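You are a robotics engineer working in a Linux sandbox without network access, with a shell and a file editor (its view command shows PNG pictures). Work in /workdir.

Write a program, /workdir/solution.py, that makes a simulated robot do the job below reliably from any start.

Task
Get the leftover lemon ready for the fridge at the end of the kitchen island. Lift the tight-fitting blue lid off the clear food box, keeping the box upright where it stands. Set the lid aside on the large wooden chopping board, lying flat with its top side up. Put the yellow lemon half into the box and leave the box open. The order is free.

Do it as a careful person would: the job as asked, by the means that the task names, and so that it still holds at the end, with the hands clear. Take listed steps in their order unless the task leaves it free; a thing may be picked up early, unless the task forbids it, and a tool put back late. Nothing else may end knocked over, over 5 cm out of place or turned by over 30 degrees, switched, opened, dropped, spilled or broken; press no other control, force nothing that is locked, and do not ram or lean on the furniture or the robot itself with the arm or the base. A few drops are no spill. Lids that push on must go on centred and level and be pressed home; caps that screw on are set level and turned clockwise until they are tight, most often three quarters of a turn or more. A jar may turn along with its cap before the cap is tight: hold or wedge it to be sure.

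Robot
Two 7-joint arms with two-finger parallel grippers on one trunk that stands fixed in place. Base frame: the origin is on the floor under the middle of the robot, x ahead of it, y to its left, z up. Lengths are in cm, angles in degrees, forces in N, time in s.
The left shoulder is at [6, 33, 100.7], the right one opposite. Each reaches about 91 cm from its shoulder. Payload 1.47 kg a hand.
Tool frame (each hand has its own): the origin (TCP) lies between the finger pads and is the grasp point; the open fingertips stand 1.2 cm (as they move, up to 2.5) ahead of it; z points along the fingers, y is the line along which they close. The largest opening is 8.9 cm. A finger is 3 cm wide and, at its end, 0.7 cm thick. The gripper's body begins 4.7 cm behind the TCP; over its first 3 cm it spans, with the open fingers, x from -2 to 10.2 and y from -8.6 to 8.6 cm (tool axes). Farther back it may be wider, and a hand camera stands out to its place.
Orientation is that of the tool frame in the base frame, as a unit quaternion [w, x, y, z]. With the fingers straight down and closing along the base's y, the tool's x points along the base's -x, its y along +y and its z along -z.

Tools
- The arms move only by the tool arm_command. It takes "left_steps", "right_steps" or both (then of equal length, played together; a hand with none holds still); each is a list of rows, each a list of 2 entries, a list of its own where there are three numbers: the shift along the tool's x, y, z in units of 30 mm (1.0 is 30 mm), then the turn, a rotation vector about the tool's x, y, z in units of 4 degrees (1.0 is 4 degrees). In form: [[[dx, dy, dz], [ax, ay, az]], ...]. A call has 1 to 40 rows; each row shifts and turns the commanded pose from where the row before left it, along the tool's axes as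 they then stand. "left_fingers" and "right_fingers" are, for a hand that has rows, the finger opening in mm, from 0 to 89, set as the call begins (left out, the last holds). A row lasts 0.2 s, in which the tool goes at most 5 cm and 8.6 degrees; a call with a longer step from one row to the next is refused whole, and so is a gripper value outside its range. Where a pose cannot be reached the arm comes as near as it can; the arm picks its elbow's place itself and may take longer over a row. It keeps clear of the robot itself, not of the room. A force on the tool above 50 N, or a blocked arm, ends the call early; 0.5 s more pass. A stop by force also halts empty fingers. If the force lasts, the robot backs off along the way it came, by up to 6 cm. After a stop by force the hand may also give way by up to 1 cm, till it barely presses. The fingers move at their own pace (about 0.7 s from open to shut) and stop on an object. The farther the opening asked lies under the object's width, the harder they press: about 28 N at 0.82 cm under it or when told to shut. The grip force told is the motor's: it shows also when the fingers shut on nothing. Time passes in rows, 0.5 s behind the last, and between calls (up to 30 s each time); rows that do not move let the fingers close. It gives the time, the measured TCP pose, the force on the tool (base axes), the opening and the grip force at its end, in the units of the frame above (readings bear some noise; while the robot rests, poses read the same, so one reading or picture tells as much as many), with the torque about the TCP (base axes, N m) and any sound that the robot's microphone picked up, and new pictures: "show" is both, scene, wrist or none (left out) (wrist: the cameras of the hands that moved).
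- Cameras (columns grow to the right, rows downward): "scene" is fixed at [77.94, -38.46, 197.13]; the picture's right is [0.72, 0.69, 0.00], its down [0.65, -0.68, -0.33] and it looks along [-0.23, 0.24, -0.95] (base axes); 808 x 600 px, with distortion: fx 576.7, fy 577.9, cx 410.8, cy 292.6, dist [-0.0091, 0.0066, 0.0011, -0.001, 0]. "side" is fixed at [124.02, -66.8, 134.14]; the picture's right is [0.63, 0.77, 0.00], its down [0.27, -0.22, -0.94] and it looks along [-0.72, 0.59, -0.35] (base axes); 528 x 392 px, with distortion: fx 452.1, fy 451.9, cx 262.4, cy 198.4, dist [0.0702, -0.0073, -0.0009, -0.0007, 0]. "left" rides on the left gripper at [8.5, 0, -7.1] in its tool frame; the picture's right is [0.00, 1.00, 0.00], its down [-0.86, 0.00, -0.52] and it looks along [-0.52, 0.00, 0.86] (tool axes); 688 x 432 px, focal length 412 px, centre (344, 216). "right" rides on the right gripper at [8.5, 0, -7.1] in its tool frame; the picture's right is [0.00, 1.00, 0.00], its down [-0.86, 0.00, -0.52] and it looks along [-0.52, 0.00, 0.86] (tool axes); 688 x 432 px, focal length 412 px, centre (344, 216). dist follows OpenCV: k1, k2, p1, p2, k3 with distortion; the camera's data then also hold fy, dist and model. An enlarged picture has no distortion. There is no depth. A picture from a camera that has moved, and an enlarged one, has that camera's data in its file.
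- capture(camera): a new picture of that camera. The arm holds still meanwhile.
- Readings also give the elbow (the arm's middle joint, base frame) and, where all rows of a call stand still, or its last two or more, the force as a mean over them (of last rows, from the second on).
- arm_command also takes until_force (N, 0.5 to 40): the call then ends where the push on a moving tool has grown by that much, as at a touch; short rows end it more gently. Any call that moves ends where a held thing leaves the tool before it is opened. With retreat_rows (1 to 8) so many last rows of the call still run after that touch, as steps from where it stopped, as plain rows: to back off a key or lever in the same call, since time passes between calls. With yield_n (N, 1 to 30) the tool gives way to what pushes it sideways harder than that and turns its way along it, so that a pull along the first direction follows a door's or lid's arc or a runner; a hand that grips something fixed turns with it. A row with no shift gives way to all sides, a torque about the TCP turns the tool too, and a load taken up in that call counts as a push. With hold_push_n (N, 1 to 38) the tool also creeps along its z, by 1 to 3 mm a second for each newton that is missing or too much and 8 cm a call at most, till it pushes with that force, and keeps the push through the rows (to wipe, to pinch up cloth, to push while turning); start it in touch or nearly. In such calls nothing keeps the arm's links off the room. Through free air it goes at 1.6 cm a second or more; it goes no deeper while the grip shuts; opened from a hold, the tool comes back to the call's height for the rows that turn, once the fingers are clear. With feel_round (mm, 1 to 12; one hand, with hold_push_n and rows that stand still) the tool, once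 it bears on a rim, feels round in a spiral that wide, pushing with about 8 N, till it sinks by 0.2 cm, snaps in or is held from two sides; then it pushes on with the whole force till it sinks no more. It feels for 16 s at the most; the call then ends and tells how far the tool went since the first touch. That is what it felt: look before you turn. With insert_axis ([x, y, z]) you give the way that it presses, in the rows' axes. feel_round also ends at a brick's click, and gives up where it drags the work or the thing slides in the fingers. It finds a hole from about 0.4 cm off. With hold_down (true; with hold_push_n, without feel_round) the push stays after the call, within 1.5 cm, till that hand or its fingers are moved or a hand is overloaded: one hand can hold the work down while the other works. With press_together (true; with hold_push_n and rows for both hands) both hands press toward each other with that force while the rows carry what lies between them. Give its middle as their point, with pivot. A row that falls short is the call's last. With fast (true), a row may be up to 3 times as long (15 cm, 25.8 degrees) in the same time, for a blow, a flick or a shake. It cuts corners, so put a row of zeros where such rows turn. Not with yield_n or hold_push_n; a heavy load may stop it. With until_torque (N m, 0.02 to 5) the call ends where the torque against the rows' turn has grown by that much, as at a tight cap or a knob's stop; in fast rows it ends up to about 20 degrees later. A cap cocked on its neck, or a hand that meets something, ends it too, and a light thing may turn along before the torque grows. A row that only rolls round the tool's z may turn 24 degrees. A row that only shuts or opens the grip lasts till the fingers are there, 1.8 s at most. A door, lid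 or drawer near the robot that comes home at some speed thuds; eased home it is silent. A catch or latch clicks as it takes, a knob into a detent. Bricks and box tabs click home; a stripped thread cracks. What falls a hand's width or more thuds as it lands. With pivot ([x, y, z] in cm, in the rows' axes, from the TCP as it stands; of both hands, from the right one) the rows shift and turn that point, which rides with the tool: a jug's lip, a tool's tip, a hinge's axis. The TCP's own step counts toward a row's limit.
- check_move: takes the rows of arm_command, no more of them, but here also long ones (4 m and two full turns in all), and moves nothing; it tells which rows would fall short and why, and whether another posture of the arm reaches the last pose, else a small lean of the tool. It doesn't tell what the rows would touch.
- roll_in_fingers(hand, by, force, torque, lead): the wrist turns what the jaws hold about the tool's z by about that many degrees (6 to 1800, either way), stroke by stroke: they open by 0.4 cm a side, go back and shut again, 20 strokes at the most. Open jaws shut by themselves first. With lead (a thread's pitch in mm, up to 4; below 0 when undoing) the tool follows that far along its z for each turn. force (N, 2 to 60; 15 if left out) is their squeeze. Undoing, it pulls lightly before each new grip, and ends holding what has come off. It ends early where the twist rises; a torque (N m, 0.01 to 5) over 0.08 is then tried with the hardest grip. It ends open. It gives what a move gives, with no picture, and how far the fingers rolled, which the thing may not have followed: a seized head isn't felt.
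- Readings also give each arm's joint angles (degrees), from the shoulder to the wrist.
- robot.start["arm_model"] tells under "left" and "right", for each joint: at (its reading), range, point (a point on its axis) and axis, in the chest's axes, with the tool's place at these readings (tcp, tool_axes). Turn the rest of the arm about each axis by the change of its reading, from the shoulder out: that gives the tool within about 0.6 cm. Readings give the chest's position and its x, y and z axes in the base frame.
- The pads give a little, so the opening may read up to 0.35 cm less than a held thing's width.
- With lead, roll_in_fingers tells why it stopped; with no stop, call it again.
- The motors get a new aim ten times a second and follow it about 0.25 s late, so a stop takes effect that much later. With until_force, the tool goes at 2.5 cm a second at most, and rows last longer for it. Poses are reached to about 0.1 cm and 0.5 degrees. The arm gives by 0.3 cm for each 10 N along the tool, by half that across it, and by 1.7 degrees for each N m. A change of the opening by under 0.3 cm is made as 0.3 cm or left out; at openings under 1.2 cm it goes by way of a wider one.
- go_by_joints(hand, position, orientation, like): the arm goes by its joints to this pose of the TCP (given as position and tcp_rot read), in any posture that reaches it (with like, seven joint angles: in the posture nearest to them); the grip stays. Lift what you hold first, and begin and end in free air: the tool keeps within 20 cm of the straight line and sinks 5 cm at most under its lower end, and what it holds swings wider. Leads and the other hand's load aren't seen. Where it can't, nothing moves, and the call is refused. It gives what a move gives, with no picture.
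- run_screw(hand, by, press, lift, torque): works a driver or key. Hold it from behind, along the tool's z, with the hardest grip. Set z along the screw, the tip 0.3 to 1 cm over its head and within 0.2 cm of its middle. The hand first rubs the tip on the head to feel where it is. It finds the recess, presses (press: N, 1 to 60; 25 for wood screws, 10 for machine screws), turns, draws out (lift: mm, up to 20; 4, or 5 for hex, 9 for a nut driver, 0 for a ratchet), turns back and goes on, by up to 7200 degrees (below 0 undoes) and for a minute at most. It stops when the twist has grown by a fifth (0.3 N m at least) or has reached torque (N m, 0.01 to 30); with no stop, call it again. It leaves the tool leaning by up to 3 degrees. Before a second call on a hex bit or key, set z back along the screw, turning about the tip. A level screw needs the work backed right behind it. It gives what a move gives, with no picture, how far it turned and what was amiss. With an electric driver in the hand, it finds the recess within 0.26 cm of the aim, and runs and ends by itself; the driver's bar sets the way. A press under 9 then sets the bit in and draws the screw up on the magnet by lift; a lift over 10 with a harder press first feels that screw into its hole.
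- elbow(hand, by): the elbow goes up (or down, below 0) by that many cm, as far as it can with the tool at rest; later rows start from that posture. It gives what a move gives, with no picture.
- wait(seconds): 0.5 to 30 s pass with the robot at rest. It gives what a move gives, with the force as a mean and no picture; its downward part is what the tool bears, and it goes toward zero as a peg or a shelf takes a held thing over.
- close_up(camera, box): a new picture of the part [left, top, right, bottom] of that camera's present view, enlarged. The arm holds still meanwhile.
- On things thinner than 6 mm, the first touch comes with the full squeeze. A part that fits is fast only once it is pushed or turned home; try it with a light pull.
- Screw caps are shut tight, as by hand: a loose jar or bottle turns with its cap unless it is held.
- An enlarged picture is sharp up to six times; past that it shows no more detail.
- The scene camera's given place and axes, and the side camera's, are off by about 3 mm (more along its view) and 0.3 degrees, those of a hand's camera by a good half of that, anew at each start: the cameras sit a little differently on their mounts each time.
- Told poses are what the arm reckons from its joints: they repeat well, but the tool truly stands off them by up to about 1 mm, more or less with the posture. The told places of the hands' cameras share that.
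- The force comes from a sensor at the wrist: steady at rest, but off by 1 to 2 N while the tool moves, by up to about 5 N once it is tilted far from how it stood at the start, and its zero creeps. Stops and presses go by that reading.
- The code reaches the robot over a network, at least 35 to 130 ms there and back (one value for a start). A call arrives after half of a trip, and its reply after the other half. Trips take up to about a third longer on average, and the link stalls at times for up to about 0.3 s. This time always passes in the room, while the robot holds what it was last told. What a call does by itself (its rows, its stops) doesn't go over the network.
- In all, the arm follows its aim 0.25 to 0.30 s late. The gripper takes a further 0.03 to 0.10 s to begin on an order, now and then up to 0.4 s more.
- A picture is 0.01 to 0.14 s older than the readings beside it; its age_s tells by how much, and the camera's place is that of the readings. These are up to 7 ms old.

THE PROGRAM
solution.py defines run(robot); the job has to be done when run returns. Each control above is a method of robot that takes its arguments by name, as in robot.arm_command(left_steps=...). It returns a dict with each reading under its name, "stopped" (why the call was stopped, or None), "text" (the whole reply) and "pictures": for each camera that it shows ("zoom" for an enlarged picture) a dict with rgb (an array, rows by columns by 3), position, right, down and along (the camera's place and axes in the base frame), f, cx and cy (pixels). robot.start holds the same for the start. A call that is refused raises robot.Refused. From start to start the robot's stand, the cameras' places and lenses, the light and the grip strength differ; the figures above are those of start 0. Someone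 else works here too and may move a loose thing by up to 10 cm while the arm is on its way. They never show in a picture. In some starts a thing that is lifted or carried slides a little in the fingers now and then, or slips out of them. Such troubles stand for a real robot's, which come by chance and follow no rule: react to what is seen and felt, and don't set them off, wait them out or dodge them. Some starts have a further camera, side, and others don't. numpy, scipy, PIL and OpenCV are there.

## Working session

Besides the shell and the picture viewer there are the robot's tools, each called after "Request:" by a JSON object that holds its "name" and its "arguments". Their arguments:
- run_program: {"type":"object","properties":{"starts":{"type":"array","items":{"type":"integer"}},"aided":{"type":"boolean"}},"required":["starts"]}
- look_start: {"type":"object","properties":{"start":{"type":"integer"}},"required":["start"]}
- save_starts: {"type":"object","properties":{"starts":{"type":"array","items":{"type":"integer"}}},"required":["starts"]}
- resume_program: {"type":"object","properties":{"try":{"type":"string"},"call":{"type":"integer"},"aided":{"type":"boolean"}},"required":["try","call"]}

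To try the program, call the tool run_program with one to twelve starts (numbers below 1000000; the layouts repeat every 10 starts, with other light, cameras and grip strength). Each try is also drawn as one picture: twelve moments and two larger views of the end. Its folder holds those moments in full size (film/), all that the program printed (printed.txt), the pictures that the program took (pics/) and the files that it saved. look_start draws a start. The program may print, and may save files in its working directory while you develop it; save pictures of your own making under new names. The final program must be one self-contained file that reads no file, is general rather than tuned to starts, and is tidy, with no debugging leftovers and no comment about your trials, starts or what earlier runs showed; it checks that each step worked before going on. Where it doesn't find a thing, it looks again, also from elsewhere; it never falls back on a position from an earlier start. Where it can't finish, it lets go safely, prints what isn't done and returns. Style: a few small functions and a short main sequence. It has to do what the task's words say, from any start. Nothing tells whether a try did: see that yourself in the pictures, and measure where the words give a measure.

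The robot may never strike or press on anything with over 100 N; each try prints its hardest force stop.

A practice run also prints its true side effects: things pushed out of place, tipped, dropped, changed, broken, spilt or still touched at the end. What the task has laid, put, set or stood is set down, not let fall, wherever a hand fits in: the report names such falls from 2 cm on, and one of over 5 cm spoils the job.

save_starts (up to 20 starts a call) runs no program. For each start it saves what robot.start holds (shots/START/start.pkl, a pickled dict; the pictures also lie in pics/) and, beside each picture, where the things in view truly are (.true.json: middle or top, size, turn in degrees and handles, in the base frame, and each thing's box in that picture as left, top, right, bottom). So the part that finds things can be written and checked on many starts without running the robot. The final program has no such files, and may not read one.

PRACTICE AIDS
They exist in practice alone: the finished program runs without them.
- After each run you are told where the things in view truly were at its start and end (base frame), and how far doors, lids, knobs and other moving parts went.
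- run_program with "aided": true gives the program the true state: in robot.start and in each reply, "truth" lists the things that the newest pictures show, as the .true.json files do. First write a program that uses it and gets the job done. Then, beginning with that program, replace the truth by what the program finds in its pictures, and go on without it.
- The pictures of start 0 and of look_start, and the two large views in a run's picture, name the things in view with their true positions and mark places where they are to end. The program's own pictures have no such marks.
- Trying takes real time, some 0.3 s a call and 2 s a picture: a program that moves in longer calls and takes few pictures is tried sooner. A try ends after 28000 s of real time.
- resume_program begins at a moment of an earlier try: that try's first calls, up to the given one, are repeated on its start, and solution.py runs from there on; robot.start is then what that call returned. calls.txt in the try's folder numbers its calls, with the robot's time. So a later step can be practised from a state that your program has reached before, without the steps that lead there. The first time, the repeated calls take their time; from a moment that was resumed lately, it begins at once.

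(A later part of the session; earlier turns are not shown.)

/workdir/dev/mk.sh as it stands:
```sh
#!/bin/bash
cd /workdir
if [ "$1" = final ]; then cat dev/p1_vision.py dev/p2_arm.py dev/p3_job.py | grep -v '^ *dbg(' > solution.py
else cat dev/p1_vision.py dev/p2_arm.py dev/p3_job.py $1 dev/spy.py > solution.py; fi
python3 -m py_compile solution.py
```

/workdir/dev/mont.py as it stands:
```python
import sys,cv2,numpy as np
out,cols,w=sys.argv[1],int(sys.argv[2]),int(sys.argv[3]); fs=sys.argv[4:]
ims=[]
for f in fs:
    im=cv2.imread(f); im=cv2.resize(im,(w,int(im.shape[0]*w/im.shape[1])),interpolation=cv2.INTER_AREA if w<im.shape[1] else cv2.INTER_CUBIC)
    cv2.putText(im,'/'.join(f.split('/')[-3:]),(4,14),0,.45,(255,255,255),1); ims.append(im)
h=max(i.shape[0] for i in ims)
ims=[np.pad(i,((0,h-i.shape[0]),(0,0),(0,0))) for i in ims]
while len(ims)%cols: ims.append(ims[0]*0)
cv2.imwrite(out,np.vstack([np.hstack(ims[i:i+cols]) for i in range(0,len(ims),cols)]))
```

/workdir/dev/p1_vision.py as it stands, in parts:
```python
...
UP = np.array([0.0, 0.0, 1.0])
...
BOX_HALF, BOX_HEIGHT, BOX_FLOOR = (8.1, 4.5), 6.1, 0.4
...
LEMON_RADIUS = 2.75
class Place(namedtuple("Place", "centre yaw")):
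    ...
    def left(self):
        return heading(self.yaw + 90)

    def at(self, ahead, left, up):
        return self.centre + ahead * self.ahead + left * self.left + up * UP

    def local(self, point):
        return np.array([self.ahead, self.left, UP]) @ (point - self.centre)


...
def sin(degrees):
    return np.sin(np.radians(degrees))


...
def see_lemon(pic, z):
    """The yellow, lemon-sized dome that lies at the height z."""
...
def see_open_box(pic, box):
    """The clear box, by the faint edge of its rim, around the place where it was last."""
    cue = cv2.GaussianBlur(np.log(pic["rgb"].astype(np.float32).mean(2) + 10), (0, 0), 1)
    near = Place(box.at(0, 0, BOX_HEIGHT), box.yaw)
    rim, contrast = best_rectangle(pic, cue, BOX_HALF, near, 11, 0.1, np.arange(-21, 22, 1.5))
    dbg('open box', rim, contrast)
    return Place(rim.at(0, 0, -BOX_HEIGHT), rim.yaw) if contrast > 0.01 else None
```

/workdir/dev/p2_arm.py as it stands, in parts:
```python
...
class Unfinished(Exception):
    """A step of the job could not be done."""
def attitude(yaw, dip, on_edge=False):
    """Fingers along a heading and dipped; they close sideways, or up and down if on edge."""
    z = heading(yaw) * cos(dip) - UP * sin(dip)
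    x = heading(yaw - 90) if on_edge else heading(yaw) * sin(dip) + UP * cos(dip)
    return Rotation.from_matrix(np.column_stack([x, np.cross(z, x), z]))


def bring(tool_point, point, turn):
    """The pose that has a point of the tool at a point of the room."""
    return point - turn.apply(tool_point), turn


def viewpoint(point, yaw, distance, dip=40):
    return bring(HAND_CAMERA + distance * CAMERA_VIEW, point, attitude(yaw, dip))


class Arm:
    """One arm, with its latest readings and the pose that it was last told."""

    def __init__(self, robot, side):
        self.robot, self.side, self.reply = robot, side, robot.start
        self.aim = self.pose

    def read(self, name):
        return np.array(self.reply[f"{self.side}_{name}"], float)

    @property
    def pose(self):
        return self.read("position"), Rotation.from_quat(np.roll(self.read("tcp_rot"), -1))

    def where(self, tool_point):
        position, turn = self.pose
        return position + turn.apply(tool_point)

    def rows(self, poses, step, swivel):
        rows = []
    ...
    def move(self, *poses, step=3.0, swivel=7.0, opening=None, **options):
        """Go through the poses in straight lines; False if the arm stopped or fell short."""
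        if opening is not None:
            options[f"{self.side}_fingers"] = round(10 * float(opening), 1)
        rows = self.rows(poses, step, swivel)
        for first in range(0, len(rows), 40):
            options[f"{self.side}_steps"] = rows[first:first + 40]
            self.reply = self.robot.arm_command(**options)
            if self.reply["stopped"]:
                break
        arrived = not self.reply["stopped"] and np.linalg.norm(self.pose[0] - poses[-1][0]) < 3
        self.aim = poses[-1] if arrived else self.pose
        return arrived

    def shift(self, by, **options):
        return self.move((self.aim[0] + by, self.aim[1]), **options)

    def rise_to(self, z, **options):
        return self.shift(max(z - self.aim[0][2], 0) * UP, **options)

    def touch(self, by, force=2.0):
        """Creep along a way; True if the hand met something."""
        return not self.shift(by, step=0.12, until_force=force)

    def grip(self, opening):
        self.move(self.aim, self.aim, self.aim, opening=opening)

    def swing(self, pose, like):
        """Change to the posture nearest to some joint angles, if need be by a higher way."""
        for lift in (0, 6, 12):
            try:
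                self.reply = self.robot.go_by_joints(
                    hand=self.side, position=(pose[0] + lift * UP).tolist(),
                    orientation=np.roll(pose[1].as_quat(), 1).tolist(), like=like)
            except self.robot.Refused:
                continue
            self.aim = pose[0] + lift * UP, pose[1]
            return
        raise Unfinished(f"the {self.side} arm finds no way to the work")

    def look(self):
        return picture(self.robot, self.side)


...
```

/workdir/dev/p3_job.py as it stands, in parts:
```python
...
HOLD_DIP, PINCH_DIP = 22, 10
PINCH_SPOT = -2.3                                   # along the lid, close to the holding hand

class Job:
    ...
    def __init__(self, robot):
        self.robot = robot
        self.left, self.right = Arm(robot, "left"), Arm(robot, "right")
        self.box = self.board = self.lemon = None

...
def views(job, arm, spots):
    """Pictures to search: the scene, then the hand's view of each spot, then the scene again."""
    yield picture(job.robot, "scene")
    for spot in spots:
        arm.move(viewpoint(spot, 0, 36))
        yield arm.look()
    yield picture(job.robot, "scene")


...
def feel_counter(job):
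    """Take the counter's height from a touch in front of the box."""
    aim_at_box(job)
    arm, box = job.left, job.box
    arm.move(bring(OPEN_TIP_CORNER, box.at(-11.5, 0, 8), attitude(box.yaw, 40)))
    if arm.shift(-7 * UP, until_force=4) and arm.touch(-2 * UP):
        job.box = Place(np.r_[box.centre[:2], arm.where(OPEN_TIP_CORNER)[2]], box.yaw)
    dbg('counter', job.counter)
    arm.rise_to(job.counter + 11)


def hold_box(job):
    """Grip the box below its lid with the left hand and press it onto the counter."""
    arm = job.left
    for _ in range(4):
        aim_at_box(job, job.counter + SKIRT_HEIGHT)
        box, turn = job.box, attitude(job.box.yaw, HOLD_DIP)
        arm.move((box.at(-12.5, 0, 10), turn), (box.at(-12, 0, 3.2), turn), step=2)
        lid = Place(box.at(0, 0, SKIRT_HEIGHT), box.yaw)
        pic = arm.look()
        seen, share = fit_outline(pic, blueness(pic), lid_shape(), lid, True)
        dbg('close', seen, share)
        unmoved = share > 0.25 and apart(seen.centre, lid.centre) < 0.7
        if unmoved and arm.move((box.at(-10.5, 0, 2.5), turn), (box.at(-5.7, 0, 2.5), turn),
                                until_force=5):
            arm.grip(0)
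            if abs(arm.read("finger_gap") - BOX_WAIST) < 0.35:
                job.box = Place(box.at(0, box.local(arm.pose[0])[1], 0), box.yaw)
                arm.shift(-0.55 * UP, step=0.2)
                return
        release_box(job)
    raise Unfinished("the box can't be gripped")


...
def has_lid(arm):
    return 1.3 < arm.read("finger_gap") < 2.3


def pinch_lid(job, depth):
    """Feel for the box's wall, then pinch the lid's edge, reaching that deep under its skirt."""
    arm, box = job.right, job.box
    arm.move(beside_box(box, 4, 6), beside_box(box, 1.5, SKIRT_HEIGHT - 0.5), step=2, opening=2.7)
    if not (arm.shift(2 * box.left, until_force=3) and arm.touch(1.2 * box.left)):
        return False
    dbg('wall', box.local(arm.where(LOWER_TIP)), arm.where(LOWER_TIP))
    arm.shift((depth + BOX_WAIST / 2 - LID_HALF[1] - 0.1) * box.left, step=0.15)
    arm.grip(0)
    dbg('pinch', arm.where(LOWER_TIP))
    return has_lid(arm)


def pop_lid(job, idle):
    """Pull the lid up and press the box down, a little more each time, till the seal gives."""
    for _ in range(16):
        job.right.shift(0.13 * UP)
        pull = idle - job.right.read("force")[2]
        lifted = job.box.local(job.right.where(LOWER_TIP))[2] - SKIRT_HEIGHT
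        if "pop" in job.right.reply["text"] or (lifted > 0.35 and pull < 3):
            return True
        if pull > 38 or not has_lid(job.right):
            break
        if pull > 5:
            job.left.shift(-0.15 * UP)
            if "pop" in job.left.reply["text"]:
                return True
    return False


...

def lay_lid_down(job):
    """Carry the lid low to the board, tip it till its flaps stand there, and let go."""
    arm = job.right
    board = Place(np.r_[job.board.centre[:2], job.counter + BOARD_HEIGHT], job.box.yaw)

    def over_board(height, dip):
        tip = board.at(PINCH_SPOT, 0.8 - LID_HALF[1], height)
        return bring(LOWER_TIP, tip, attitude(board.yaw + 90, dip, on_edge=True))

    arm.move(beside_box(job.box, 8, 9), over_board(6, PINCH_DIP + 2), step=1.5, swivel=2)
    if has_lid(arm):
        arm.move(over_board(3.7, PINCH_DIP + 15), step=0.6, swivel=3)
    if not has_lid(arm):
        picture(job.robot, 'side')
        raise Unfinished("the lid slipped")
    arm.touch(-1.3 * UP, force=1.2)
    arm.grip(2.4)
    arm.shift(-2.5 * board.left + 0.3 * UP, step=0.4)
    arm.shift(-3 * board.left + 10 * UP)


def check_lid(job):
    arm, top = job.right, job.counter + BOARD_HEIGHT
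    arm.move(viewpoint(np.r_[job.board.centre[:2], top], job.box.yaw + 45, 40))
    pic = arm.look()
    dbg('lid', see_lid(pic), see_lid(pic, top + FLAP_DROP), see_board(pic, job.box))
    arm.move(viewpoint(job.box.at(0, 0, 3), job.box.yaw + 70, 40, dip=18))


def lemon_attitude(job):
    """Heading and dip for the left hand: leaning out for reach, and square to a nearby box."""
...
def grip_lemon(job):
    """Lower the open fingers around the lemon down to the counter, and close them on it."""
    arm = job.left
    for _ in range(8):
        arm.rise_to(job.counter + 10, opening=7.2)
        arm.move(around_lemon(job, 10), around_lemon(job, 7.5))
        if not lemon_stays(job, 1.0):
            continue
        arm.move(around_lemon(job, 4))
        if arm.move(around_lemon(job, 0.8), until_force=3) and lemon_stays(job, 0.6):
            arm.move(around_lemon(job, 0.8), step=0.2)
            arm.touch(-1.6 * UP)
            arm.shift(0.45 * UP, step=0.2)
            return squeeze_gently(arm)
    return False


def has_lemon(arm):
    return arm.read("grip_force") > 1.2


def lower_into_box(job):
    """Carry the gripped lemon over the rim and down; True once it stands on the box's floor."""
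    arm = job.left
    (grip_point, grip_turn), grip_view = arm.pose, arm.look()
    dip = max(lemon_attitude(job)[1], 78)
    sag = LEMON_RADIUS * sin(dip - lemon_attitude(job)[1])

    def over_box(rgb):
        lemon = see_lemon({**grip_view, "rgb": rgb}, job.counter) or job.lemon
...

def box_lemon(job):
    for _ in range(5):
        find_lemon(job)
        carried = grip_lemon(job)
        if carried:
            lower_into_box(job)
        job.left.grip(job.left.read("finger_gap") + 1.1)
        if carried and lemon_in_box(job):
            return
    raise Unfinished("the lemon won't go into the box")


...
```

```bash
cd /workdir; cut -c1-190 $(ls -d runs/* | tail -1)/log.txt
```

```text
#0 t27.8 start 
        food box ([56.9 -1.0 94.3] 178.0 0)
        lid ([56.9 -1.0 97.2] 178.0 0)
        wooden board ([55.9 -36.9 92.3] 177.0 0)
        lemon half ([73.2 26.3 92.7] 87.0 0)
        orange half ([90.7 15.3 93.1] 87.0 0)
>> [-2.0, 2.1, 10.2]
#1 t30.2 cmd right_fingers=27.0 | R [53.99 -9.55 97.2] F[0.5 -1.6 0.1] M[0.1 -0.1 0.05] g2.67/0.0 (L z93.81 F9.9)
#2 t31.6 cmd until_force=3 | R [54.09 -7.51 97.19] F[0.3 -2.0 -0.1] M[0.15 -0.11 0.03] g2.67/0.0 (L z93.81 F9.6)
#3 t33.3 cmd until_force=2.0 | R [54.12 -7.15 97.15] F[0.5 -1.8 0.2] M[0.11 -0.11 0.04] g2.67/0.1 (L z93.81 F0.8) STOP row 6 (right hand): touch (hand on the other arm); the commanded pose n
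.. wall [-2.29 -4.02  4.56] [54.23 -4.85 95.83]
#4 t35.1 cmd  | R [54.07 -7.95 97.16] F[0.3 -1.8 0.1] M[0.11 -0.1 0.04] g2.67/0.1 (L z93.81 F0.5)
#5 t36.6 cmd right_fingers=0.0 | R [54.13 -7.89 97.56] F[-0.6 -1.8 5.7] M[0.14 -0.1 0.06] g1.72/27.5 (L z93.81 F0.5)
.. pinch [54.25 -5.58 96.25]
>> t: 36.6
left_position: [51.15, -0.78, 93.81]
left_tcp_rot: [0.009, 0.827, -0.019, 0.561]
left_force: [0.3, 0.1, 0.5]
left_mean force: [0.46, 0.02, 0.44]
left_moment: [0.12, 0.2, -0.04]
left_finger_gap: 7.84
left_grip_force: 28.0
left_joint angles: [62.6, 7.6, -14.4, 131.7, -109.3, 44.1, 138.8]
left_elbow: [11.29, 25.7, 129.11]
right_position: [54.13, -7.89, 97.56]
right_tcp_rot: [-0.644, 0.765, -0.018, 0.017]
right_force: [-0.6, -1.8, 5.7]
right_mean force: [-0.69, -2.05, 4.92]
right_moment: [0.14, -0.1, 0.06]
right_finger_gap: 1.72
right_grip_force: 27.5
right_joint angles: [3.4, 16.0, -0.7, 121.9, 87.6, 79.2, -47.3]
right_elbow: [19.1, -32.3, 127.39]
right joints allow a turn about the tool's z of: [220.0, -120.0]
chest position: [-0.02, -0.01, 100.71]
chest axes: [[1.0, 0.0, 0.0001], [0.0, 1.0, 0.0], [-0.0001, 0.0, 1.0]]
#6 t37.4 cmd  | R [54.13 -7.88 97.56] F[-1.6 -3.0 5.4] M[0.21 -0.12 0.06] g1.72/27.4 (L z93.81 F0.3)
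#7 t38.2 cmd  | R [54.13 -7.89 97.57] F[-0.6 -2.4 2.3] M[0.21 -0.2 0.08] g1.72/27.9 (L z93.81 F0.3)
#8 t39.0 cmd  | R [54.12 -7.88 97.57] F[0.6 -1.7 0.5] M[0.23 -0.21 0.06] g1.72/28.2 (L z93.81 F0.7)
        food box ([56.9 -1.0 94.3] 177.0 0)
        lid ([56.9 -1.0 97.2] 177.0 0)
#9 t39.8 cmd  | R [54.11 -7.89 97.61] F[0.6 -1.9 -2.0] M[0.1 -0.18 0.06] g1.72/28.1 (L z93.84 F1.1)
        food box ([56.9 -1.1 94.3] 177.0 0)
#10 t40.6 cmd  | R [54.09 -7.9 97.75] F[0.8 -1.9 -3.8] M[0.03 -0.23 0.05] g1.72/28.3 (L z93.93 F2.8)
        food box ([56.9 -1.1 94.4] 177.0 0)
        lid ([56.9 -1.0 97.3] 177.0 0)
#11 t41.4 cmd  | L [51.17 -0.83 93.85] F[-0.7 0.8 5.2] M[-0.33 0.16 -0.12] g7.84/28.0
        food box ([56.9 -1.1 94.3] 177.0 0)
        lid ([56.9 -1.1 97.3] 177.0 1)
#12 t42.1 cmd  | R [54.13 -7.94 97.86] F[1.0 -2.4 -7.1] M[-0.09 -0.31 -0.02] g1.72/27.9 (L z93.97 F6.2)
        food box ([57.0 -1.1 94.5] 177.0 1)
        lid ([57.0 -1.1 97.4] 177.0 1)
#13 t42.9 cmd  | L [51.21 -0.87 93.86] F[-0.8 0.5 8.1] M[-0.32 -0.02 -0.04] g7.84/27.3
        food box ([57.0 -1.1 94.4] 177.0 1)
        lid ([56.9 -1.1 97.3] 177.0 1)
#14 t43.7 cmd  | R [54.11 -7.95 97.87] F[1.3 -2.4 -9.9] M[-0.21 -0.29 0.04] g1.72/27.9 (L z93.97 F9.7)
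        food box ([57.0 -1.1 94.5] 177.0 1)
        lid ([57.0 -1.1 97.4] 177.0 1)
#15 t44.5 cmd  | L [51.28 -0.82 93.77] F[-0.5 0.8 9.9] M[-0.13 0.1 -0.05] g7.84/27.2 HEARD pop
        food box ([57.0 -1.1 94.3] 178.0 0)
        lid ([57.0 -1.0 97.8] 177.0 0)
#16 t45.3 cmd  | R [54.13 -7.92 98.23] F[1.0 -1.9 -0.6] M[0.07 -0.07 -0.01] g1.72/27.8 (L z93.77 F10.1)
        lid ([57.0 -1.0 97.8] 177.0 1)
#17 t46.0 cmd  | R [54.15 -7.9 98.36] F[1.0 -1.8 -0.6] M[0.1 -0.08 -0.01] g1.72/28.3 (L z93.77 F9.9)
        lid ([57.0 -1.0 97.9] 177.0 1)
#18 t46.8 cmd  | R [54.15 -7.91 98.52] F[1.1 -1.7 -0.9] M[0.11 -0.08 -0.04] g1.72/28.7 (L z93.77 F9.8)
        lid ([57.0 -1.0 98.1] 177.0 1)
#19 t47.6 cmd  | R [54.13 -7.9 98.63] F[1.2 -1.8 -0.9] M[0.14 -0.07 0.01] g1.72/27.9 (L z93.77 F10.1)
        lid ([57.0 -1.0 98.2] 177.0 1)
#20 t48.4 cmd  | R [54.1 -7.89 98.73] F[0.4 -1.8 -0.4] M[0.11 -0.1 0.04] g1.72/28.1 (L z93.77 F9.9)
        lid ([56.9 -1.0 98.3] 177.0 1)
#21 t49.2 cmd  | R [54.1 -7.9 98.86] F[1.0 -1.9 -0.1] M[0.09 -0.09 0.07] g1.72/27.9 (L z93.77 F9.9)
        lid ([56.9 -1.0 98.4] 177.0 1)
#22 t50.0 cmd  | R [54.09 -7.9 99.06] F[0.9 -1.8 -0.5] M[0.09 -0.08 0.01] g1.72/28.0 (L z93.77 F10.0)
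        lid ([56.9 -1.0 98.6] 177.0 1)
#23 t50.8 cmd  | R [54.1 -7.92 99.16] F[1.4 -1.7 -0.5] M[0.08 -0.08 0.05] g1.72/27.7 (L z93.77 F9.8)
        lid ([56.9 -1.0 98.7] 177.0 1)
#24 t51.5 cmd  | R [54.09 -7.92 99.27] F[1.5 -1.7 -0.5] M[0.08 -0.08 0.08] g1.72/27.7 (L z93.77 F9.9)
        lid ([56.9 -1.0 98.8] 177.0 1)
#25 t52.3 cmd  | R [54.09 -7.92 99.61] F[1.2 -1.9 -0.3] M[0.11 -0.12 0.04] g1.72/27.9 (L z93.77 F9.7)
        lid ([56.9 -1.0 99.2] 177.0 1)
#26 t53.1 cmd  | R [54.06 -7.9 99.91] F[0.4 -1.9 -0.2] M[0.1 -0.09 0.04] g1.72/28.1 (L z93.77 F9.7)
        lid ([56.9 -1.0 99.5] 178.0 1)
#27 t53.9 cmd  | R [54.07 -7.9 100.2] F[0.5 -1.9 -0.2] M[0.09 -0.09 0.05] g1.72/27.9 (L z93.77 F9.5)
        lid ([56.9 -1.0 99.8] 177.0 1)
#28 t54.7 cmd  | R [54.05 -7.89 100.52] F[0.7 -1.5 -0.2] M[0.08 -0.09 0.07] g1.72/27.4 (L z93.77 F10.0)
        lid ([56.9 -1.0 100.1] 177.0 1)
#29 t55.6 cmd  | R [54.11 -7.82 100.85] F[0.4 -1.8 -0.4] M[0.12 -0.1 0.03] g1.72/27.7 (L z93.77 F9.7)
        lid ([56.9 -0.9 100.4] 177.0 1)
#30 t56.4 cmd  | R [54.15 -7.92 101.17] F[0.6 -1.8 -0.1] M[0.07 -0.09 0.06] g1.72/27.2 (L z93.77 F9.7)
        lid ([57.0 -1.0 100.7] 177.0 1)
#31 t57.1 cmd  | R [54.15 -7.89 101.47] F[0.5 -1.9 -0.1] M[0.08 -0.09 0.04] g1.72/27.6 (L z93.77 F9.8)
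        food box ([57.1 -1.1 94.3] 178.0 0)
        lid ([57.0 -1.0 101.0] 177.0 1)
#32 t57.9 cmd  | R [54.11 -7.89 101.7] F[0.2 -1.8 -0.2] M[0.09 -0.1 0.0] g1.72/27.9 (L z93.77 F9.3)
        lid ([56.9 -1.0 101.3] 177.0 1)
```

```bash
cd /workdir; P=runs/013_start0/pics; python3 dev/mont.py /tmp/m.png 2 640 $P/107_right.png $P/108_left.png $P/116_left.png $P/082_right.png
```

```text
(no output)
```

View /tmp/m.png

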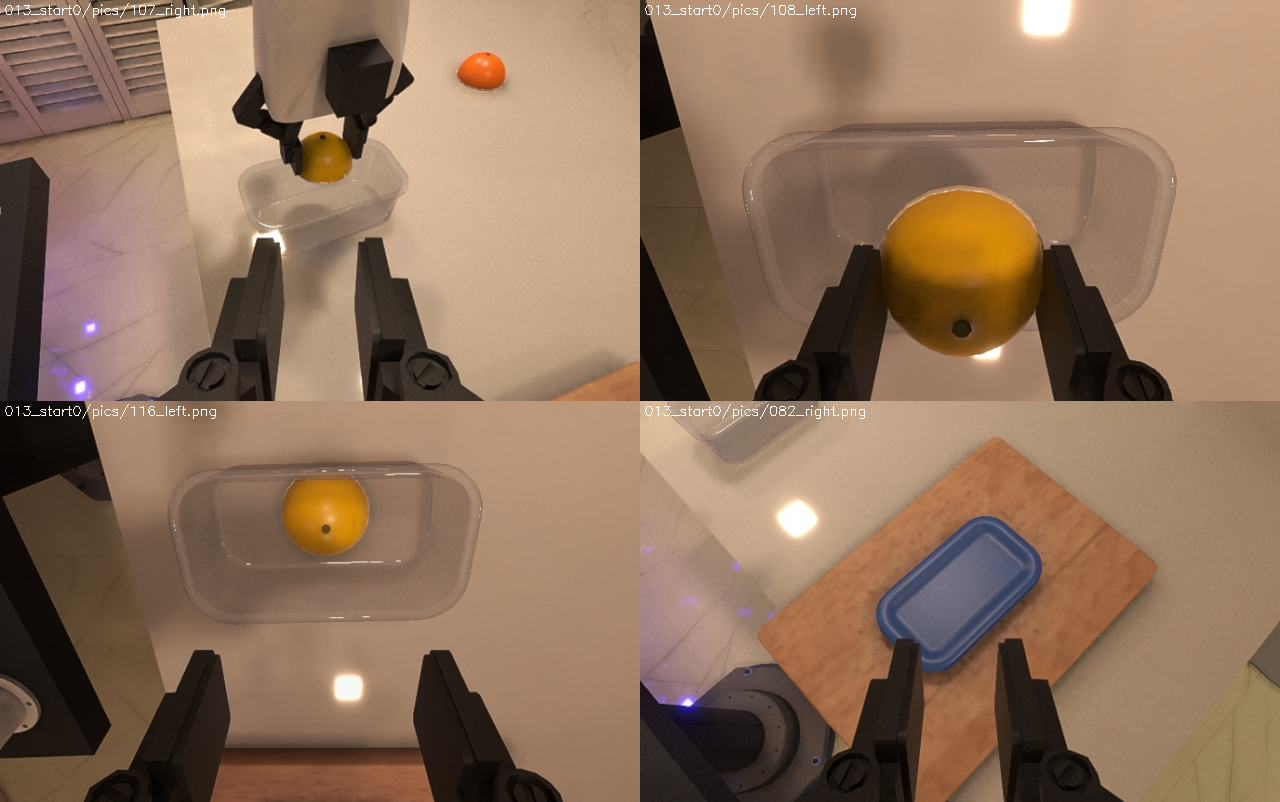

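```bash
cd /workdir; python3 - <<'E'
import re
s=open('dev/p2_arm.py').read()
a=s.index('class Arm:'); b=s.index('    @property\n    def pose')
s=s[:a]+'''class Link:
    """The robot's latest reply, all that it has heard, and the poses that its hands were told."""

    def __init__(self, robot):
        self.robot, self.reply, self.sounds, self.aims = robot, robot.start, "", {}

    def call(self, control, **arguments):
        self.reply = getattr(self.robot, control)(**arguments)
        self.sounds += str(self.reply.get("heard") or "")
        if self.reply["stopped"]:
            self.aims.clear()                       # a stop halts both hands where they are
        return not self.reply["stopped"]

    def picture(self, camera):
        return self.robot.capture(camera=camera)["pictures"][camera]


class Arm:
    """One arm; a pose is a position and a rotation."""

    def __init__(self, link, side):
        self.link, self.side, self.idle_force = link, side, 0.0

    def read(self, name):
        return np.array(self.link.reply[f"{self.side}_{name}"], float)

    @property
    def aim(self):
        return self.link.aims.setdefault(self.side, self.pose)

    @property
    def upward_force(self):
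        return self.read("force")[2] - self.idle_force

    def tare(self):
        self.idle_force = self.read("force")[2]

'''+s[b:]
s=s.replace('''            self.reply = self.robot.arm_command(**options)
            if self.reply["stopped"]:
                break
        arrived = not self.reply["stopped"] and np.linalg.norm(self.pose[0] - poses[-1][0]) < 3
        self.aim = poses[-1] if arrived else self.pose
        return arrived
''','''            if not self.link.call("arm_command", **options):
                return False
        arrived = np.linalg.norm(self.pose[0] - poses[-1][0]) < 3
        self.link.aims[self.side] = poses[-1] if arrived else self.pose
        return arrived
''')
s=s.replace('''                self.reply = self.robot.go_by_joints(
                    hand=self.side, position=(pose[0] + lift * UP).tolist(),
                    orientation=np.roll(pose[1].as_quat(), 1).tolist(), like=like)
            except self.robot.Refused:
                continue
            self.aim = pose[0] + lift * UP, pose[1]
''','''                self.link.call("go_by_joints", hand=self.side, like=like,
                               position=(pose[0] + lift * UP).tolist(),
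                               orientation=np.roll(pose[1].as_quat(), 1).tolist())
            except self.link.robot.Refused:
                continue
            self.link.aims[self.side] = self.pose
''')
s=s[:s.index('    def look(self):')]+'''    def look(self):
        return self.link.picture(self.side)
'''
open('dev/p2_arm.py','w').write(s)

s=open('dev/p3_job.py').read()
s=s.replace('''        self.robot = robot
        self.left, self.right = Arm(robot, "left"), Arm(robot, "right")''','''        self.link = Link(robot)
        self.left, self.right = Arm(self.link, "left"), Arm(self.link, "right")''')
s=s.replace('picture(job.robot, "scene")','job.link.picture("scene")').replace("        picture(job.robot, 'side')\n","        dbg(job.link.picture('scene') and job.right.look() and 'slipped')\n")
s=s.replace("PINCH_SPOT = -2.3 ","PINCH_SPOT = -1.5 ")
s=s.replace("                arm.shift(-0.55 * UP, step=0.2)\n","")
s=s.replace("            arm.grip(0)\n            if abs","            arm.tare()\n            arm.grip(0)\n            if abs")
s=s.replace("SKIRT_HEIGHT - 0.5), step=2, opening=2.7)\n","SKIRT_HEIGHT - 0.1), step=2, opening=2.7)\n    arm.tare()\n")
a=s.index('def pop_lid'); b=s.index('def lay_lid_down')
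s=s[:a]+'''def pull_lid(job):
    """Draw the lid up and press the box down, a little at a time; True once the lid is clear."""
    holder, puller = job.left, job.right
    seat = puller.pose[0][2]
    for _ in range(30):
        pull, lifted = -puller.upward_force, puller.pose[0][2] - seat
        loose = "pop" in job.link.sounds or lifted > 1
        if not has_lid(puller) or pull > (6 if loose else 38):
            break
        if lifted > 2.4:
            return True
        if holder.upward_force < pull + 2:
            holder.shift(-0.2 * UP)
        else:
            puller.shift((0.4 if loose else 0.15) * UP)
    return False


def take_lid_off(job):
    arm, depth = job.right, 0.36
    for _ in range(5):
        if pinch_lid(job, depth):
            seat = arm.pose
            if pull_lid(job):
                return
            depth += -0.1 if has_lid(arm) else 0.1
            arm.move(seat, step=0.2)
        arm.grip(2.7)
        arm.shift(-4 * job.box.left, step=1)
    raise Unfinished("the lid doesn't come off")


'''+s[b:]
s=s.replace('''    arm.move(viewpoint(job.box.at(0, 0, 3), job.box.yaw + 70, 40, dip=18))
''','')
a=s.index('def lower_into_box'); b=s.index('def box_lemon')
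s=s[:a]+'''def look_into_box(job, dip=90):
    """Follow the open box from above, and give the picture."""
    job.left.move(viewpoint(job.box.at(0, -4, BOX_HEIGHT), job.box.yaw + 90, 25, dip),
                  step=1.8, swivel=6)
    pic = job.left.look()
    see_open_box(pic, job.box)
    return pic


def lower_into_box(job):
    """Carry the gripped lemon over the rim and down; True once it stands on the box's floor."""
    arm = job.left
    (grip_point, grip_turn), grip_view = arm.pose, arm.look()
    dip = max(lemon_attitude(job)[1], 78)
    sag = LEMON_RADIUS * sin(dip - lemon_attitude(job)[1])
    depth = BOX_HEIGHT + 1 - BOX_FLOOR
    for _ in range(3):
        if not (arm.rise_to(job.counter + 11.5, step=1.2) and has_lemon(arm)):
            return False
        rgb = look_into_box(job, dip)["rgb"]
        lemon = see_lemon({**grip_view, "rgb": rgb}, job.counter) or job.lemon
        held = grip_turn.inv().apply(lemon.centre - grip_point)
        dbg('held', held, lemon is job.lemon)
        hover = bring(held, job.box.at(0, 0, BOX_HEIGHT + 1 + sag), attitude(job.box.yaw + 90, dip))
        if not (has_lemon(arm) and arm.move(hover, step=1.2)):
            return False
        if arm.shift((0.9 - depth) * UP, step=0.35, until_force=2):
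            arm.touch(-1.8 * UP, force=1.5)
        dbg('short', depth - hover[0][2] + arm.pose[0][2])
        if hover[0][2] - arm.pose[0][2] > depth - 1.2:
            return True
    return False


def lemon_in_box(job):
    job.left.rise_to(job.counter + 11, step=1.5)
    lemon = see_lemon(look_into_box(job), job.counter + BOX_FLOOR)
    dbg('in box', lemon)
    return lemon and np.all(np.abs(job.box.local(lemon.centre)[:2]) < np.array(BOX_HALF) - 2)


'''+s[b:]
s=s.replace("arm.touch(-1.6 * UP)\n            arm.shift(0.45","arm.touch(-2 * UP)\n            arm.shift(0.45")
open('dev/p3_job.py','w').write(s)
E
cat > dev/sum.py <<'E'
import sys,re,glob
pat=sys.argv[2] if len(sys.argv)>2 else r'^\.\. |STOP|HEARD|>>|REFUSED'
for d in sorted(glob.glob('runs/*'))[-int(sys.argv[1]):]:
    print('==',d)
    for l in open(d+'/log.txt'):
        if re.search(pat,l): print('  ',re.sub(r'Place\(centre=array\(|\), yaw=|(?<=\.\d\d)\d+|, |  +',' ',l.strip())[:170])
E
dev/mk.sh
```

```text
(no output)
```

Request:
{"name": "run_program", "arguments": {"starts": [1,2,3,4,5,6,7,8,9,10,11,12], "aided": true}}

```text
start 1: the program ran to its end; ended at 56 s after 39 calls; force stops 0; side effects: food box is still touched; picture: runs/015_start1/film.png
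truly, at the start (base frame, cm): food box middle [56.9, 10.4, 94.7], turned -177.0 degrees; lid middle [56.9, 10.4, 97.7], turned -177.0 degrees; wooden board middle [60.1, -25.5, 92.8], turned -177.0 degrees; lemon half middle [70.2, 39.2, 93.2], turned 93.0 degrees
truly, at the end (base frame, cm): food box middle [57.1, 10.3, 94.8], turned -176.0 degrees; lid middle [61.4, -25.5, 95.8], turned -178.0 degrees; wooden board middle [60.1, -25.5, 92.8], turned -177.0 degrees; lemon half middle [70.2, 39.2, 93.2], turned 93.0 degrees; orange half middle [88.8, 30.3, 93.6], turned 93.0 degrees
Not done: the lid slipped

start 2: the program ran to its end; ended at 113 s after 76 calls; force stops 0; side effects: none; picture: runs/015_start2/film.png
truly, at the start (base frame, cm): food box middle [57.7, 6.3, 94.4], turned -178.0 degrees; lid middle [57.7, 6.3, 97.3], turned -178.0 degrees; wooden board middle [60.0, -29.6, 92.5], turned -178.0 degrees; lemon half middle [71.7, 34.8, 92.8], turned 92.0 degrees
truly, at the end (base frame, cm): food box middle [58.0, 6.2, 94.4], turned -178.0 degrees; lid middle [59.5, -30.4, 95.4], turned -178.0 degrees; wooden board middle [60.0, -29.6, 92.5], turned -178.0 degrees; lemon half middle [57.8, 6.5, 93.2], turned -170.0 degrees; orange half middle [90.1, 25.5, 93.2], turned 92.0 degrees
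Done.

start 3: the program ran to its end; ended at 173 s after 121 calls; force stops 0; side effects: none; picture: runs/015_start3/film.png
truly, at the start (base frame, cm): food box middle [58.3, 12.7, 94.6], turned -176.0 degrees; lid middle [58.3, 12.7, 97.5], turned -176.0 degrees; wooden board middle [61.8, -23.1, 92.7], turned -176.0 degrees; lemon half middle [71.3, 41.7, 93.0], turned 94.0 degrees
truly, at the end (base frame, cm): food box middle [58.5, 12.5, 94.6], turned -175.0 degrees; lid middle [61.2, -22.1, 95.6], turned -176.0 degrees; wooden board middle [61.8, -23.1, 92.7], turned -176.0 degrees; lemon half middle [58.2, 12.9, 93.4], turned -176.0 degrees; orange half middle [89.9, 33.0, 93.4], turned 94.0 degrees
Done.

start 4: the program ran to its end; ended at 57 s after 42 calls; force stops 0; side effects: none; picture: runs/015_start4/film.png
truly, at the start (base frame, cm): food box middle [61.0, 10.9, 94.8], turned -175.0 degrees; lid middle [61.0, 10.9, 97.7], turned -175.0 degrees; wooden board middle [65.3, -24.8, 92.9], turned -175.0 degrees; lemon half middle [73.5, 40.2, 93.3], turned 95.0 degrees
truly, at the end (base frame, cm): food box middle [61.0, 10.9, 94.8], turned -175.0 degrees; lid middle [61.0, 10.9, 97.7], turned -175.0 degrees; wooden board middle [65.3, -24.8, 92.9], turned -175.0 degrees; lemon half middle [73.5, 40.2, 93.3], turned 95.0 degrees
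Not done: the box can't be gripped

start 5: the program ran to its end; ended at 113 s after 70 calls; force stops 0; side effects: none; picture: runs/015_start5/film.png
truly, at the start (base frame, cm): food box middle [59.9, 12.2, 93.6], turned -176.0 degrees; lid middle [59.9, 12.2, 96.6], turned -176.0 degrees; wooden board middle [63.7, -23.6, 91.7], turned -176.0 degrees; lemon half middle [72.7, 41.3, 92.1], turned 94.0 degrees
truly, at the end (base frame, cm): food box middle [60.2, 12.0, 93.7], turned -175.0 degrees; lid middle [63.9, -24.2, 94.7], turned -175.0 degrees; wooden board middle [63.7, -23.6, 91.7], turned -176.0 degrees; lemon half middle [59.7, 12.0, 92.5], turned -179.0 degrees; orange half middle [91.5, 32.7, 92.5], turned 94.0 degrees
Done.

start 6: the program ran to its end; ended at 118 s after 78 calls; force stops 0; side effects: none; picture: runs/015_start6/film.png
truly, at the start (base frame, cm): food box middle [57.6, 3.1, 95.1], turned 177.0 degrees; lid middle [57.6, 3.1, 98.0], turned 177.0 degrees; wooden board middle [56.9, -32.9, 93.2], turned 177.0 degrees; lemon half middle [73.9, 30.4, 93.5], turned 87.0 degrees
truly, at the end (base frame, cm): food box middle [57.9, 2.9, 95.1], turned 178.0 degrees; lid middle [56.3, -33.6, 96.1], turned 177.0 degrees; wooden board middle [56.9, -32.9, 93.2], turned 177.0 degrees; lemon half middle [57.6, 3.2, 93.9], turned 175.0 degrees; orange half middle [91.4, 19.5, 93.9], turned 87.0 degrees
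Done.

start 7: the program ran to its end; ended at 111 s after 72 calls; force stops 0; side effects: none; picture: runs/015_start7/film.png
truly, at the start (base frame, cm): food box middle [52.6, 2.4, 94.4], turned 177.0 degrees; lid middle [52.6, 2.4, 97.3], turned 177.0 degrees; wooden board middle [51.5, -33.6, 92.5], turned 177.0 degrees; lemon half middle [69.3, 29.4, 92.8], turned 87.0 degrees
truly, at the end (base frame, cm): food box middle [52.8, 2.3, 94.4], turned 177.0 degrees; lid middle [51.2, -33.4, 95.4], turned 176.0 degrees; wooden board middle [51.5, -33.6, 92.5], turned 177.0 degrees; lemon half middle [52.6, 2.5, 93.3], turned 172.0 degrees; orange half middle [86.7, 18.4, 93.2], turned 87.0 degrees
truly, parts that move: island towel cabinet top drawer slides from 0 (shut) to 408 (open) mm: 58.4 at the start, 58.4 to 58.4 on the way, 58.4 at the end
Done.

start 8: the program ran to its end; ended at 123 s after 79 calls; force stops 0; side effects: none; picture: runs/015_start8/film.png
truly, at the start (base frame, cm): food box middle [61.8, 8.4, 94.0], turned -179.0 degrees; lid middle [61.8, 8.4, 96.9], turned -179.0 degrees; wooden board middle [63.2, -27.5, 92.1], turned -179.0 degrees; lemon half middle [76.4, 36.6, 92.4], turned 91.0 degrees
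truly, at the end (base frame, cm): food box middle [62.0, 8.9, 94.0], turned -178.0 degrees; lid middle [63.7, -27.9, 95.0], turned -179.0 degrees; wooden board middle [63.2, -27.5, 92.1], turned -179.0 degrees; lemon half middle [61.6, 8.7, 92.8], turned 179.0 degrees; orange half middle [94.6, 26.8, 92.8], turned 91.0 degrees
Done.

start 9: the program ran to its end; ended at 123 s after 80 calls; force stops 0; side effects: none; picture: runs/015_start9/film.png
truly, at the start (base frame, cm): food box middle [56.3, 5.6, 93.6], turned -177.0 degrees; lid middle [56.3, 5.6, 96.5], turned -177.0 degrees; wooden board middle [59.1, -30.3, 91.7], turned -177.0 degrees; lemon half middle [69.9, 34.3, 92.0], turned 93.0 degrees
truly, at the end (base frame, cm): food box middle [56.5, 5.7, 93.6], turned -178.0 degrees; lid middle [58.4, -30.8, 94.6], turned -178.0 degrees; wooden board middle [59.1, -30.3, 91.7], turned -177.0 degrees; lemon half middle [56.1, 5.8, 92.4], turned -177.0 degrees; orange half middle [88.3, 25.2, 92.4], turned 93.0 degrees
Done.

start 10: the program ran to its end; ended at 121 s after 80 calls; force stops 0; side effects: none; picture: runs/015_start10/film.png
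truly, at the start (base frame, cm): food box middle [56.8, -0.9, 94.3], turned 177.0 degrees; lid middle [56.8, -0.9, 97.2], turned 177.0 degrees; wooden board middle [55.9, -36.9, 92.3], turned 177.0 degrees; lemon half middle [73.2, 26.3, 92.7], turned 87.0 degrees
truly, at the end (base frame, cm): food box middle [57.1, -0.7, 94.3], turned 177.0 degrees; lid middle [56.1, -37.1, 95.3], turned 176.0 degrees; wooden board middle [55.9, -36.9, 92.3], turned 177.0 degrees; lemon half middle [57.1, -0.6, 93.1], turned -180.0 degrees; orange half middle [90.7, 15.3, 93.1], turned 87.0 degrees
Done.

start 11: the program ran to its end; ended at 150 s after 94 calls; force stops 0; side effects: none; picture: runs/015_start11/film.png
truly, at the start (base frame, cm): food box middle [56.9, 10.4, 94.7], turned -177.0 degrees; lid middle [56.9, 10.4, 97.7], turned -177.0 degrees; wooden board middle [60.1, -25.5, 92.8], turned -177.0 degrees; lemon half middle [70.2, 39.2, 93.2], turned 93.0 degrees
truly, at the end (base frame, cm): food box middle [57.1, 10.3, 94.8], turned -176.0 degrees; lid middle [59.8, -25.2, 95.8], turned -177.0 degrees; wooden board middle [60.1, -25.5, 92.8], turned -177.0 degrees; lemon half middle [56.7, 10.7, 93.6], turned -124.0 degrees; orange half middle [88.8, 30.3, 93.6], turned 93.0 degrees
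Done.

start 12: the program ran to its end; ended at 172 s after 114 calls; force stops 0; side effects: none; picture: runs/015_start12/film.png
truly, at the start (base frame, cm): food box middle [57.7, 6.3, 94.4], turned -178.0 degrees; lid middle [57.7, 6.3, 97.3], turned -178.0 degrees; wooden board middle [60.0, -29.6, 92.5], turned -178.0 degrees; lemon half middle [71.7, 34.8, 92.8], turned 92.0 degrees
truly, at the end (base frame, cm): food box middle [57.9, 6.3, 94.4], turned -178.0 degrees; lid middle [59.5, -29.5, 95.4], turned -178.0 degrees; wooden board middle [60.0, -29.6, 92.5], turned -178.0 degrees; lemon half middle [57.9, 6.3, 93.2], turned -135.0 degrees; orange half middle [90.1, 25.5, 93.2], turned 92.0 degrees
Done.
```

```bash
cd /workdir; python3 dev/sum.py 12 'close|counter|wall|other arm|HEARD|left the tool' | cut -c1-150 | sed 's/cmd.*F\[/F[/; s/ M\[[^]]*\]//' ; tail -22 runs/015_start1/log.txt | cut -c1-200
```

```text
== runs/015_start1
   .. counter 91.73 
   .. close  [56.99 10.21 96.84] 2.91 ) 0.32 
   .. wall [-1.53 -3.84 5. ] [55.59 6.38 96.74]
   #30 t43.9 F[-1.4 2.0 13.2] g7.84/28.0 HEARD pop
   #37 t56.2 F[-0.1 -0.3 0.1] g0.0/22.8 (L z94.18 F0.9) STOP row 5 (right hand): the held thing left th
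== runs/015_start10
   .. counter 91.28 
   .. close  [56.91 -0.41 96.39] -0.46 ) 0.22 
   .. close  [56.97 -0.6  96.39] -2.73 ) 0.33 
   .. wall [-1.41 -3.86 4.98] [55.26 -4.43 96.27]
   #36 t52.1 F[-2.4 2.7 12.4] g7.85/27.8 HEARD pop
== runs/015_start11
   .. counter 91.72 
   .. close  [56.79 10.3  96.83] 3.69 ) 0.37 
   .. wall [-1.43 -3.77 5.02] [55.51 6.5 96.75]
   #28 t44.5 F[-0.6 1.5 12.2] g7.85/27.7 HEARD pop
   #59 t93.6 F[-0.4 0.0 0.2] g5.4/2.7 STOP row 3 (left hand): the held thing left th
   #64 t102.9 F[0.0 -0.3 0.0] g4.99/0.3 STOP row 12 (left hand): the held thing left the tool HEARD thud
   #82 t127.0 F[-0.1 -0.2 0.0] g5.44/0.0 STOP row 3 (left hand): the held thing left
== runs/015_start12
   .. counter 91.44 
   .. close  [58.02  6.46 96.55] 3.38 ) 0.35
   .. wall [-1.54 -3.89 5. ] [56.58 2.43 96.45]
   #26 t40.9 F[-0.7 1.1 9.2] g7.84/27.8 HEARD pop
   #61 t91.0 F[0.2 0.0 0.0] g5.15/0.0 STOP row 5 (left hand): the held thing left the tool
   #83 t123.5 F[0.0 0.1 0.3] g5.11/0.1 STOP row 10 (left hand): the held thing left the tool HEARD thu
== runs/015_start2
   .. counter 91.43 
   .. close  [57.79  6.21 96.54] 2.04 ) 0.41 
   .. wall [-1.48 -3.77 5.03] [56.42 2.45 96.47]
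   #26 t40.2 F[-1.1 1.3 9.0] g7.84/28.6 HEARD pop
== runs/015_start3
   .. counter 91.57 
   .. close  [58.26 12.7  96.68] 4.43 ) 0.35
   .. wall [-1.56 -3.92 4.98] [57.02 8.67 96.56]
   #29 t42.7 F[1.7 -3.1 0.5] g1.72/27.5 (L z94.13 F14.0) HEARD pop
   #64 t90.8 F[0.4 0.3 0.8] g5.24/0.0 STOP row 7 (left hand): the held thing left the tool
   #86 t121.1 F[0.1 0.1 0.3] g5.24/0.1 STOP row 8 (left hand): the held thing left the tool
== runs/015_start4
   .. counter 91.89 
   .. close  [61.29 10.81 97. ] 5.13 ) 0.17 
   .. close  [61.24 10.74 97. ] 4.05 ) 0.16 
   .. close  [61.21 10.78 97. ] 4.64 ) 0.13 
   .. close  [61.17 11.16 97. ] 9.10 ) 0.22 
== runs/015_start5
   .. counter 90.66 
   .. close  [60.  11.87 95.77] 4.38 ) 0.37 
   .. wall [-1.46 -3.81 5.01] [58.8 8.01 95.68]
   #26 t41.5 F[-1.4 0.0 9.4] g7.84/28.1 HEARD pop
== runs/015_start6
   .. counter 91.99 
   .. close  [57.9   3.16 97.1 ] -2.38 ) 0.41 
   .. wall [-1.52 -3.9 5.07] [55.98 -0.75 97.07]
   #28 t42.0 F[-1.1 1.1 12.3] g7.84/27.8 HEARD pop
== runs/015_start7
   .. counter 91.44 
   .. close  [52.78  2.41 96.55] -2.60 ) 0.28 
   .. wall [-1.49 -3.81 4.98] [51.06 -1.31 96.43]
   #28 t42.1 F[1.4 -1.0 -0.2] g1.72/27.4 (L z93.94 F14.8) HEARD pop
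== runs/015_start8
   .. counter 91.08 
   .. close  [61.79  8.34 96.19] 0.98 ) 0.41 
   .. wall [-1.46 -3.83 4.99] [60.28 4.48 96.08]
   #22 t36.3 F[1.4 -1.5 1.8] g0.0/21.5 (L z93.53 F0.8) STOP row 1 (right hand): the held thing left the t
   #23 t38.2 F[1.3 -1.2 3.2] g0.0/22.4 (L z93.53 F0.2) STOP row 4 (right hand): the held thing left the t
   .. wall [-1.43 -3.44 4.98] [60.31 4.87 96.07]
   #35 t54.1 F[-2.3 3.3 11.5] g7.85/28.2 HEARD pop
   #66 t100.0 F[-0.4 0.0 -0.1] g5.4/2.4 STOP row 3 (left hand): the held thing left th
== runs/015_start9
   .. counter 90.54 
   .. close  [56.37  5.69 95.65] 2.73 ) 0.45
   .. wall [-1.48 -3.88 4.98] [54.97 1.84 95.53]
   #28 t44.1 F[0.9 -1.9 0.1] g1.72/28.4 (L z93.03 F11.6) HEARD pop
        lid ([57.0 10.3 97.8] -176.0 1)
#30 t43.9 cmd  | L [51.37 9.94 94.19] F[-1.4 2.0 13.2] M[0.33 -0.1 0.08] g7.84/28.0 HEARD pop
        food box ([57.1 10.3 94.8] -176.0 0)
        lid ([57.1 10.3 98.5] -176.0 1)
#31 t44.8 cmd  | R [55.83 3.35 98.99] F[1.1 -2.6 -1.0] M[0.0 -0.03 0.03] g1.72/28.3 (L z94.18 F14.2)
        lid ([57.0 10.3 98.5] -176.0 0)
#32 t45.6 cmd  | R [55.8 3.39 99.28] F[2.0 -0.4 -1.5] M[0.07 0.0 -0.08] g1.72/28.3 (L z94.18 F14.9)
        lid ([57.0 10.4 98.8] -176.0 0)
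#33 t46.5 cmd  | R [55.79 3.42 99.75] F[1.5 0.1 -0.8] M[0.02 -0.02 -0.06] g1.72/28.0 (L z94.18 F13.2)
        lid ([57.0 10.4 99.3] -176.0 0)
#34 t47.3 cmd  | R [55.73 3.45 100.17] F[0.0 -0.1 -0.4] M[0.03 -0.02 0.04] g1.72/27.2 (L z94.18 F13.4)
        lid ([56.9 10.4 99.7] -176.0 0)
#35 t48.2 cmd  | R [55.82 3.43 100.57] F[0.2 -0.2 -0.2] M[-0.01 -0.02 0.04] g1.72/28.3 (L z94.18 F13.5)
        lid ([57.0 10.4 100.1] -176.0 0)
#36 t53.9 cmd  | R [60.24 -32.2 101.3] F[0.0 0.0 -0.4] M[0.02 -0.03 0.03] g1.72/27.7 (L z94.18 F13.8)
        lid ([61.4 -25.3 100.6] -176.0 2)
#37 t56.2 cmd  | R [60.18 -31.88 99.52] F[-0.1 -0.3 0.1] M[0.03 -0.03 0.0] g0.0/22.8 (L z94.18 F0.9) STOP row 5 (right hand): the held thing left the tool
        lid ([61.4 -25.5 95.8] -178.0 0)
#38 t-1.0 capture camera=scene
#39 t-1.0 capture camera=right
.. slipped
>> Not done: the lid slipped
```

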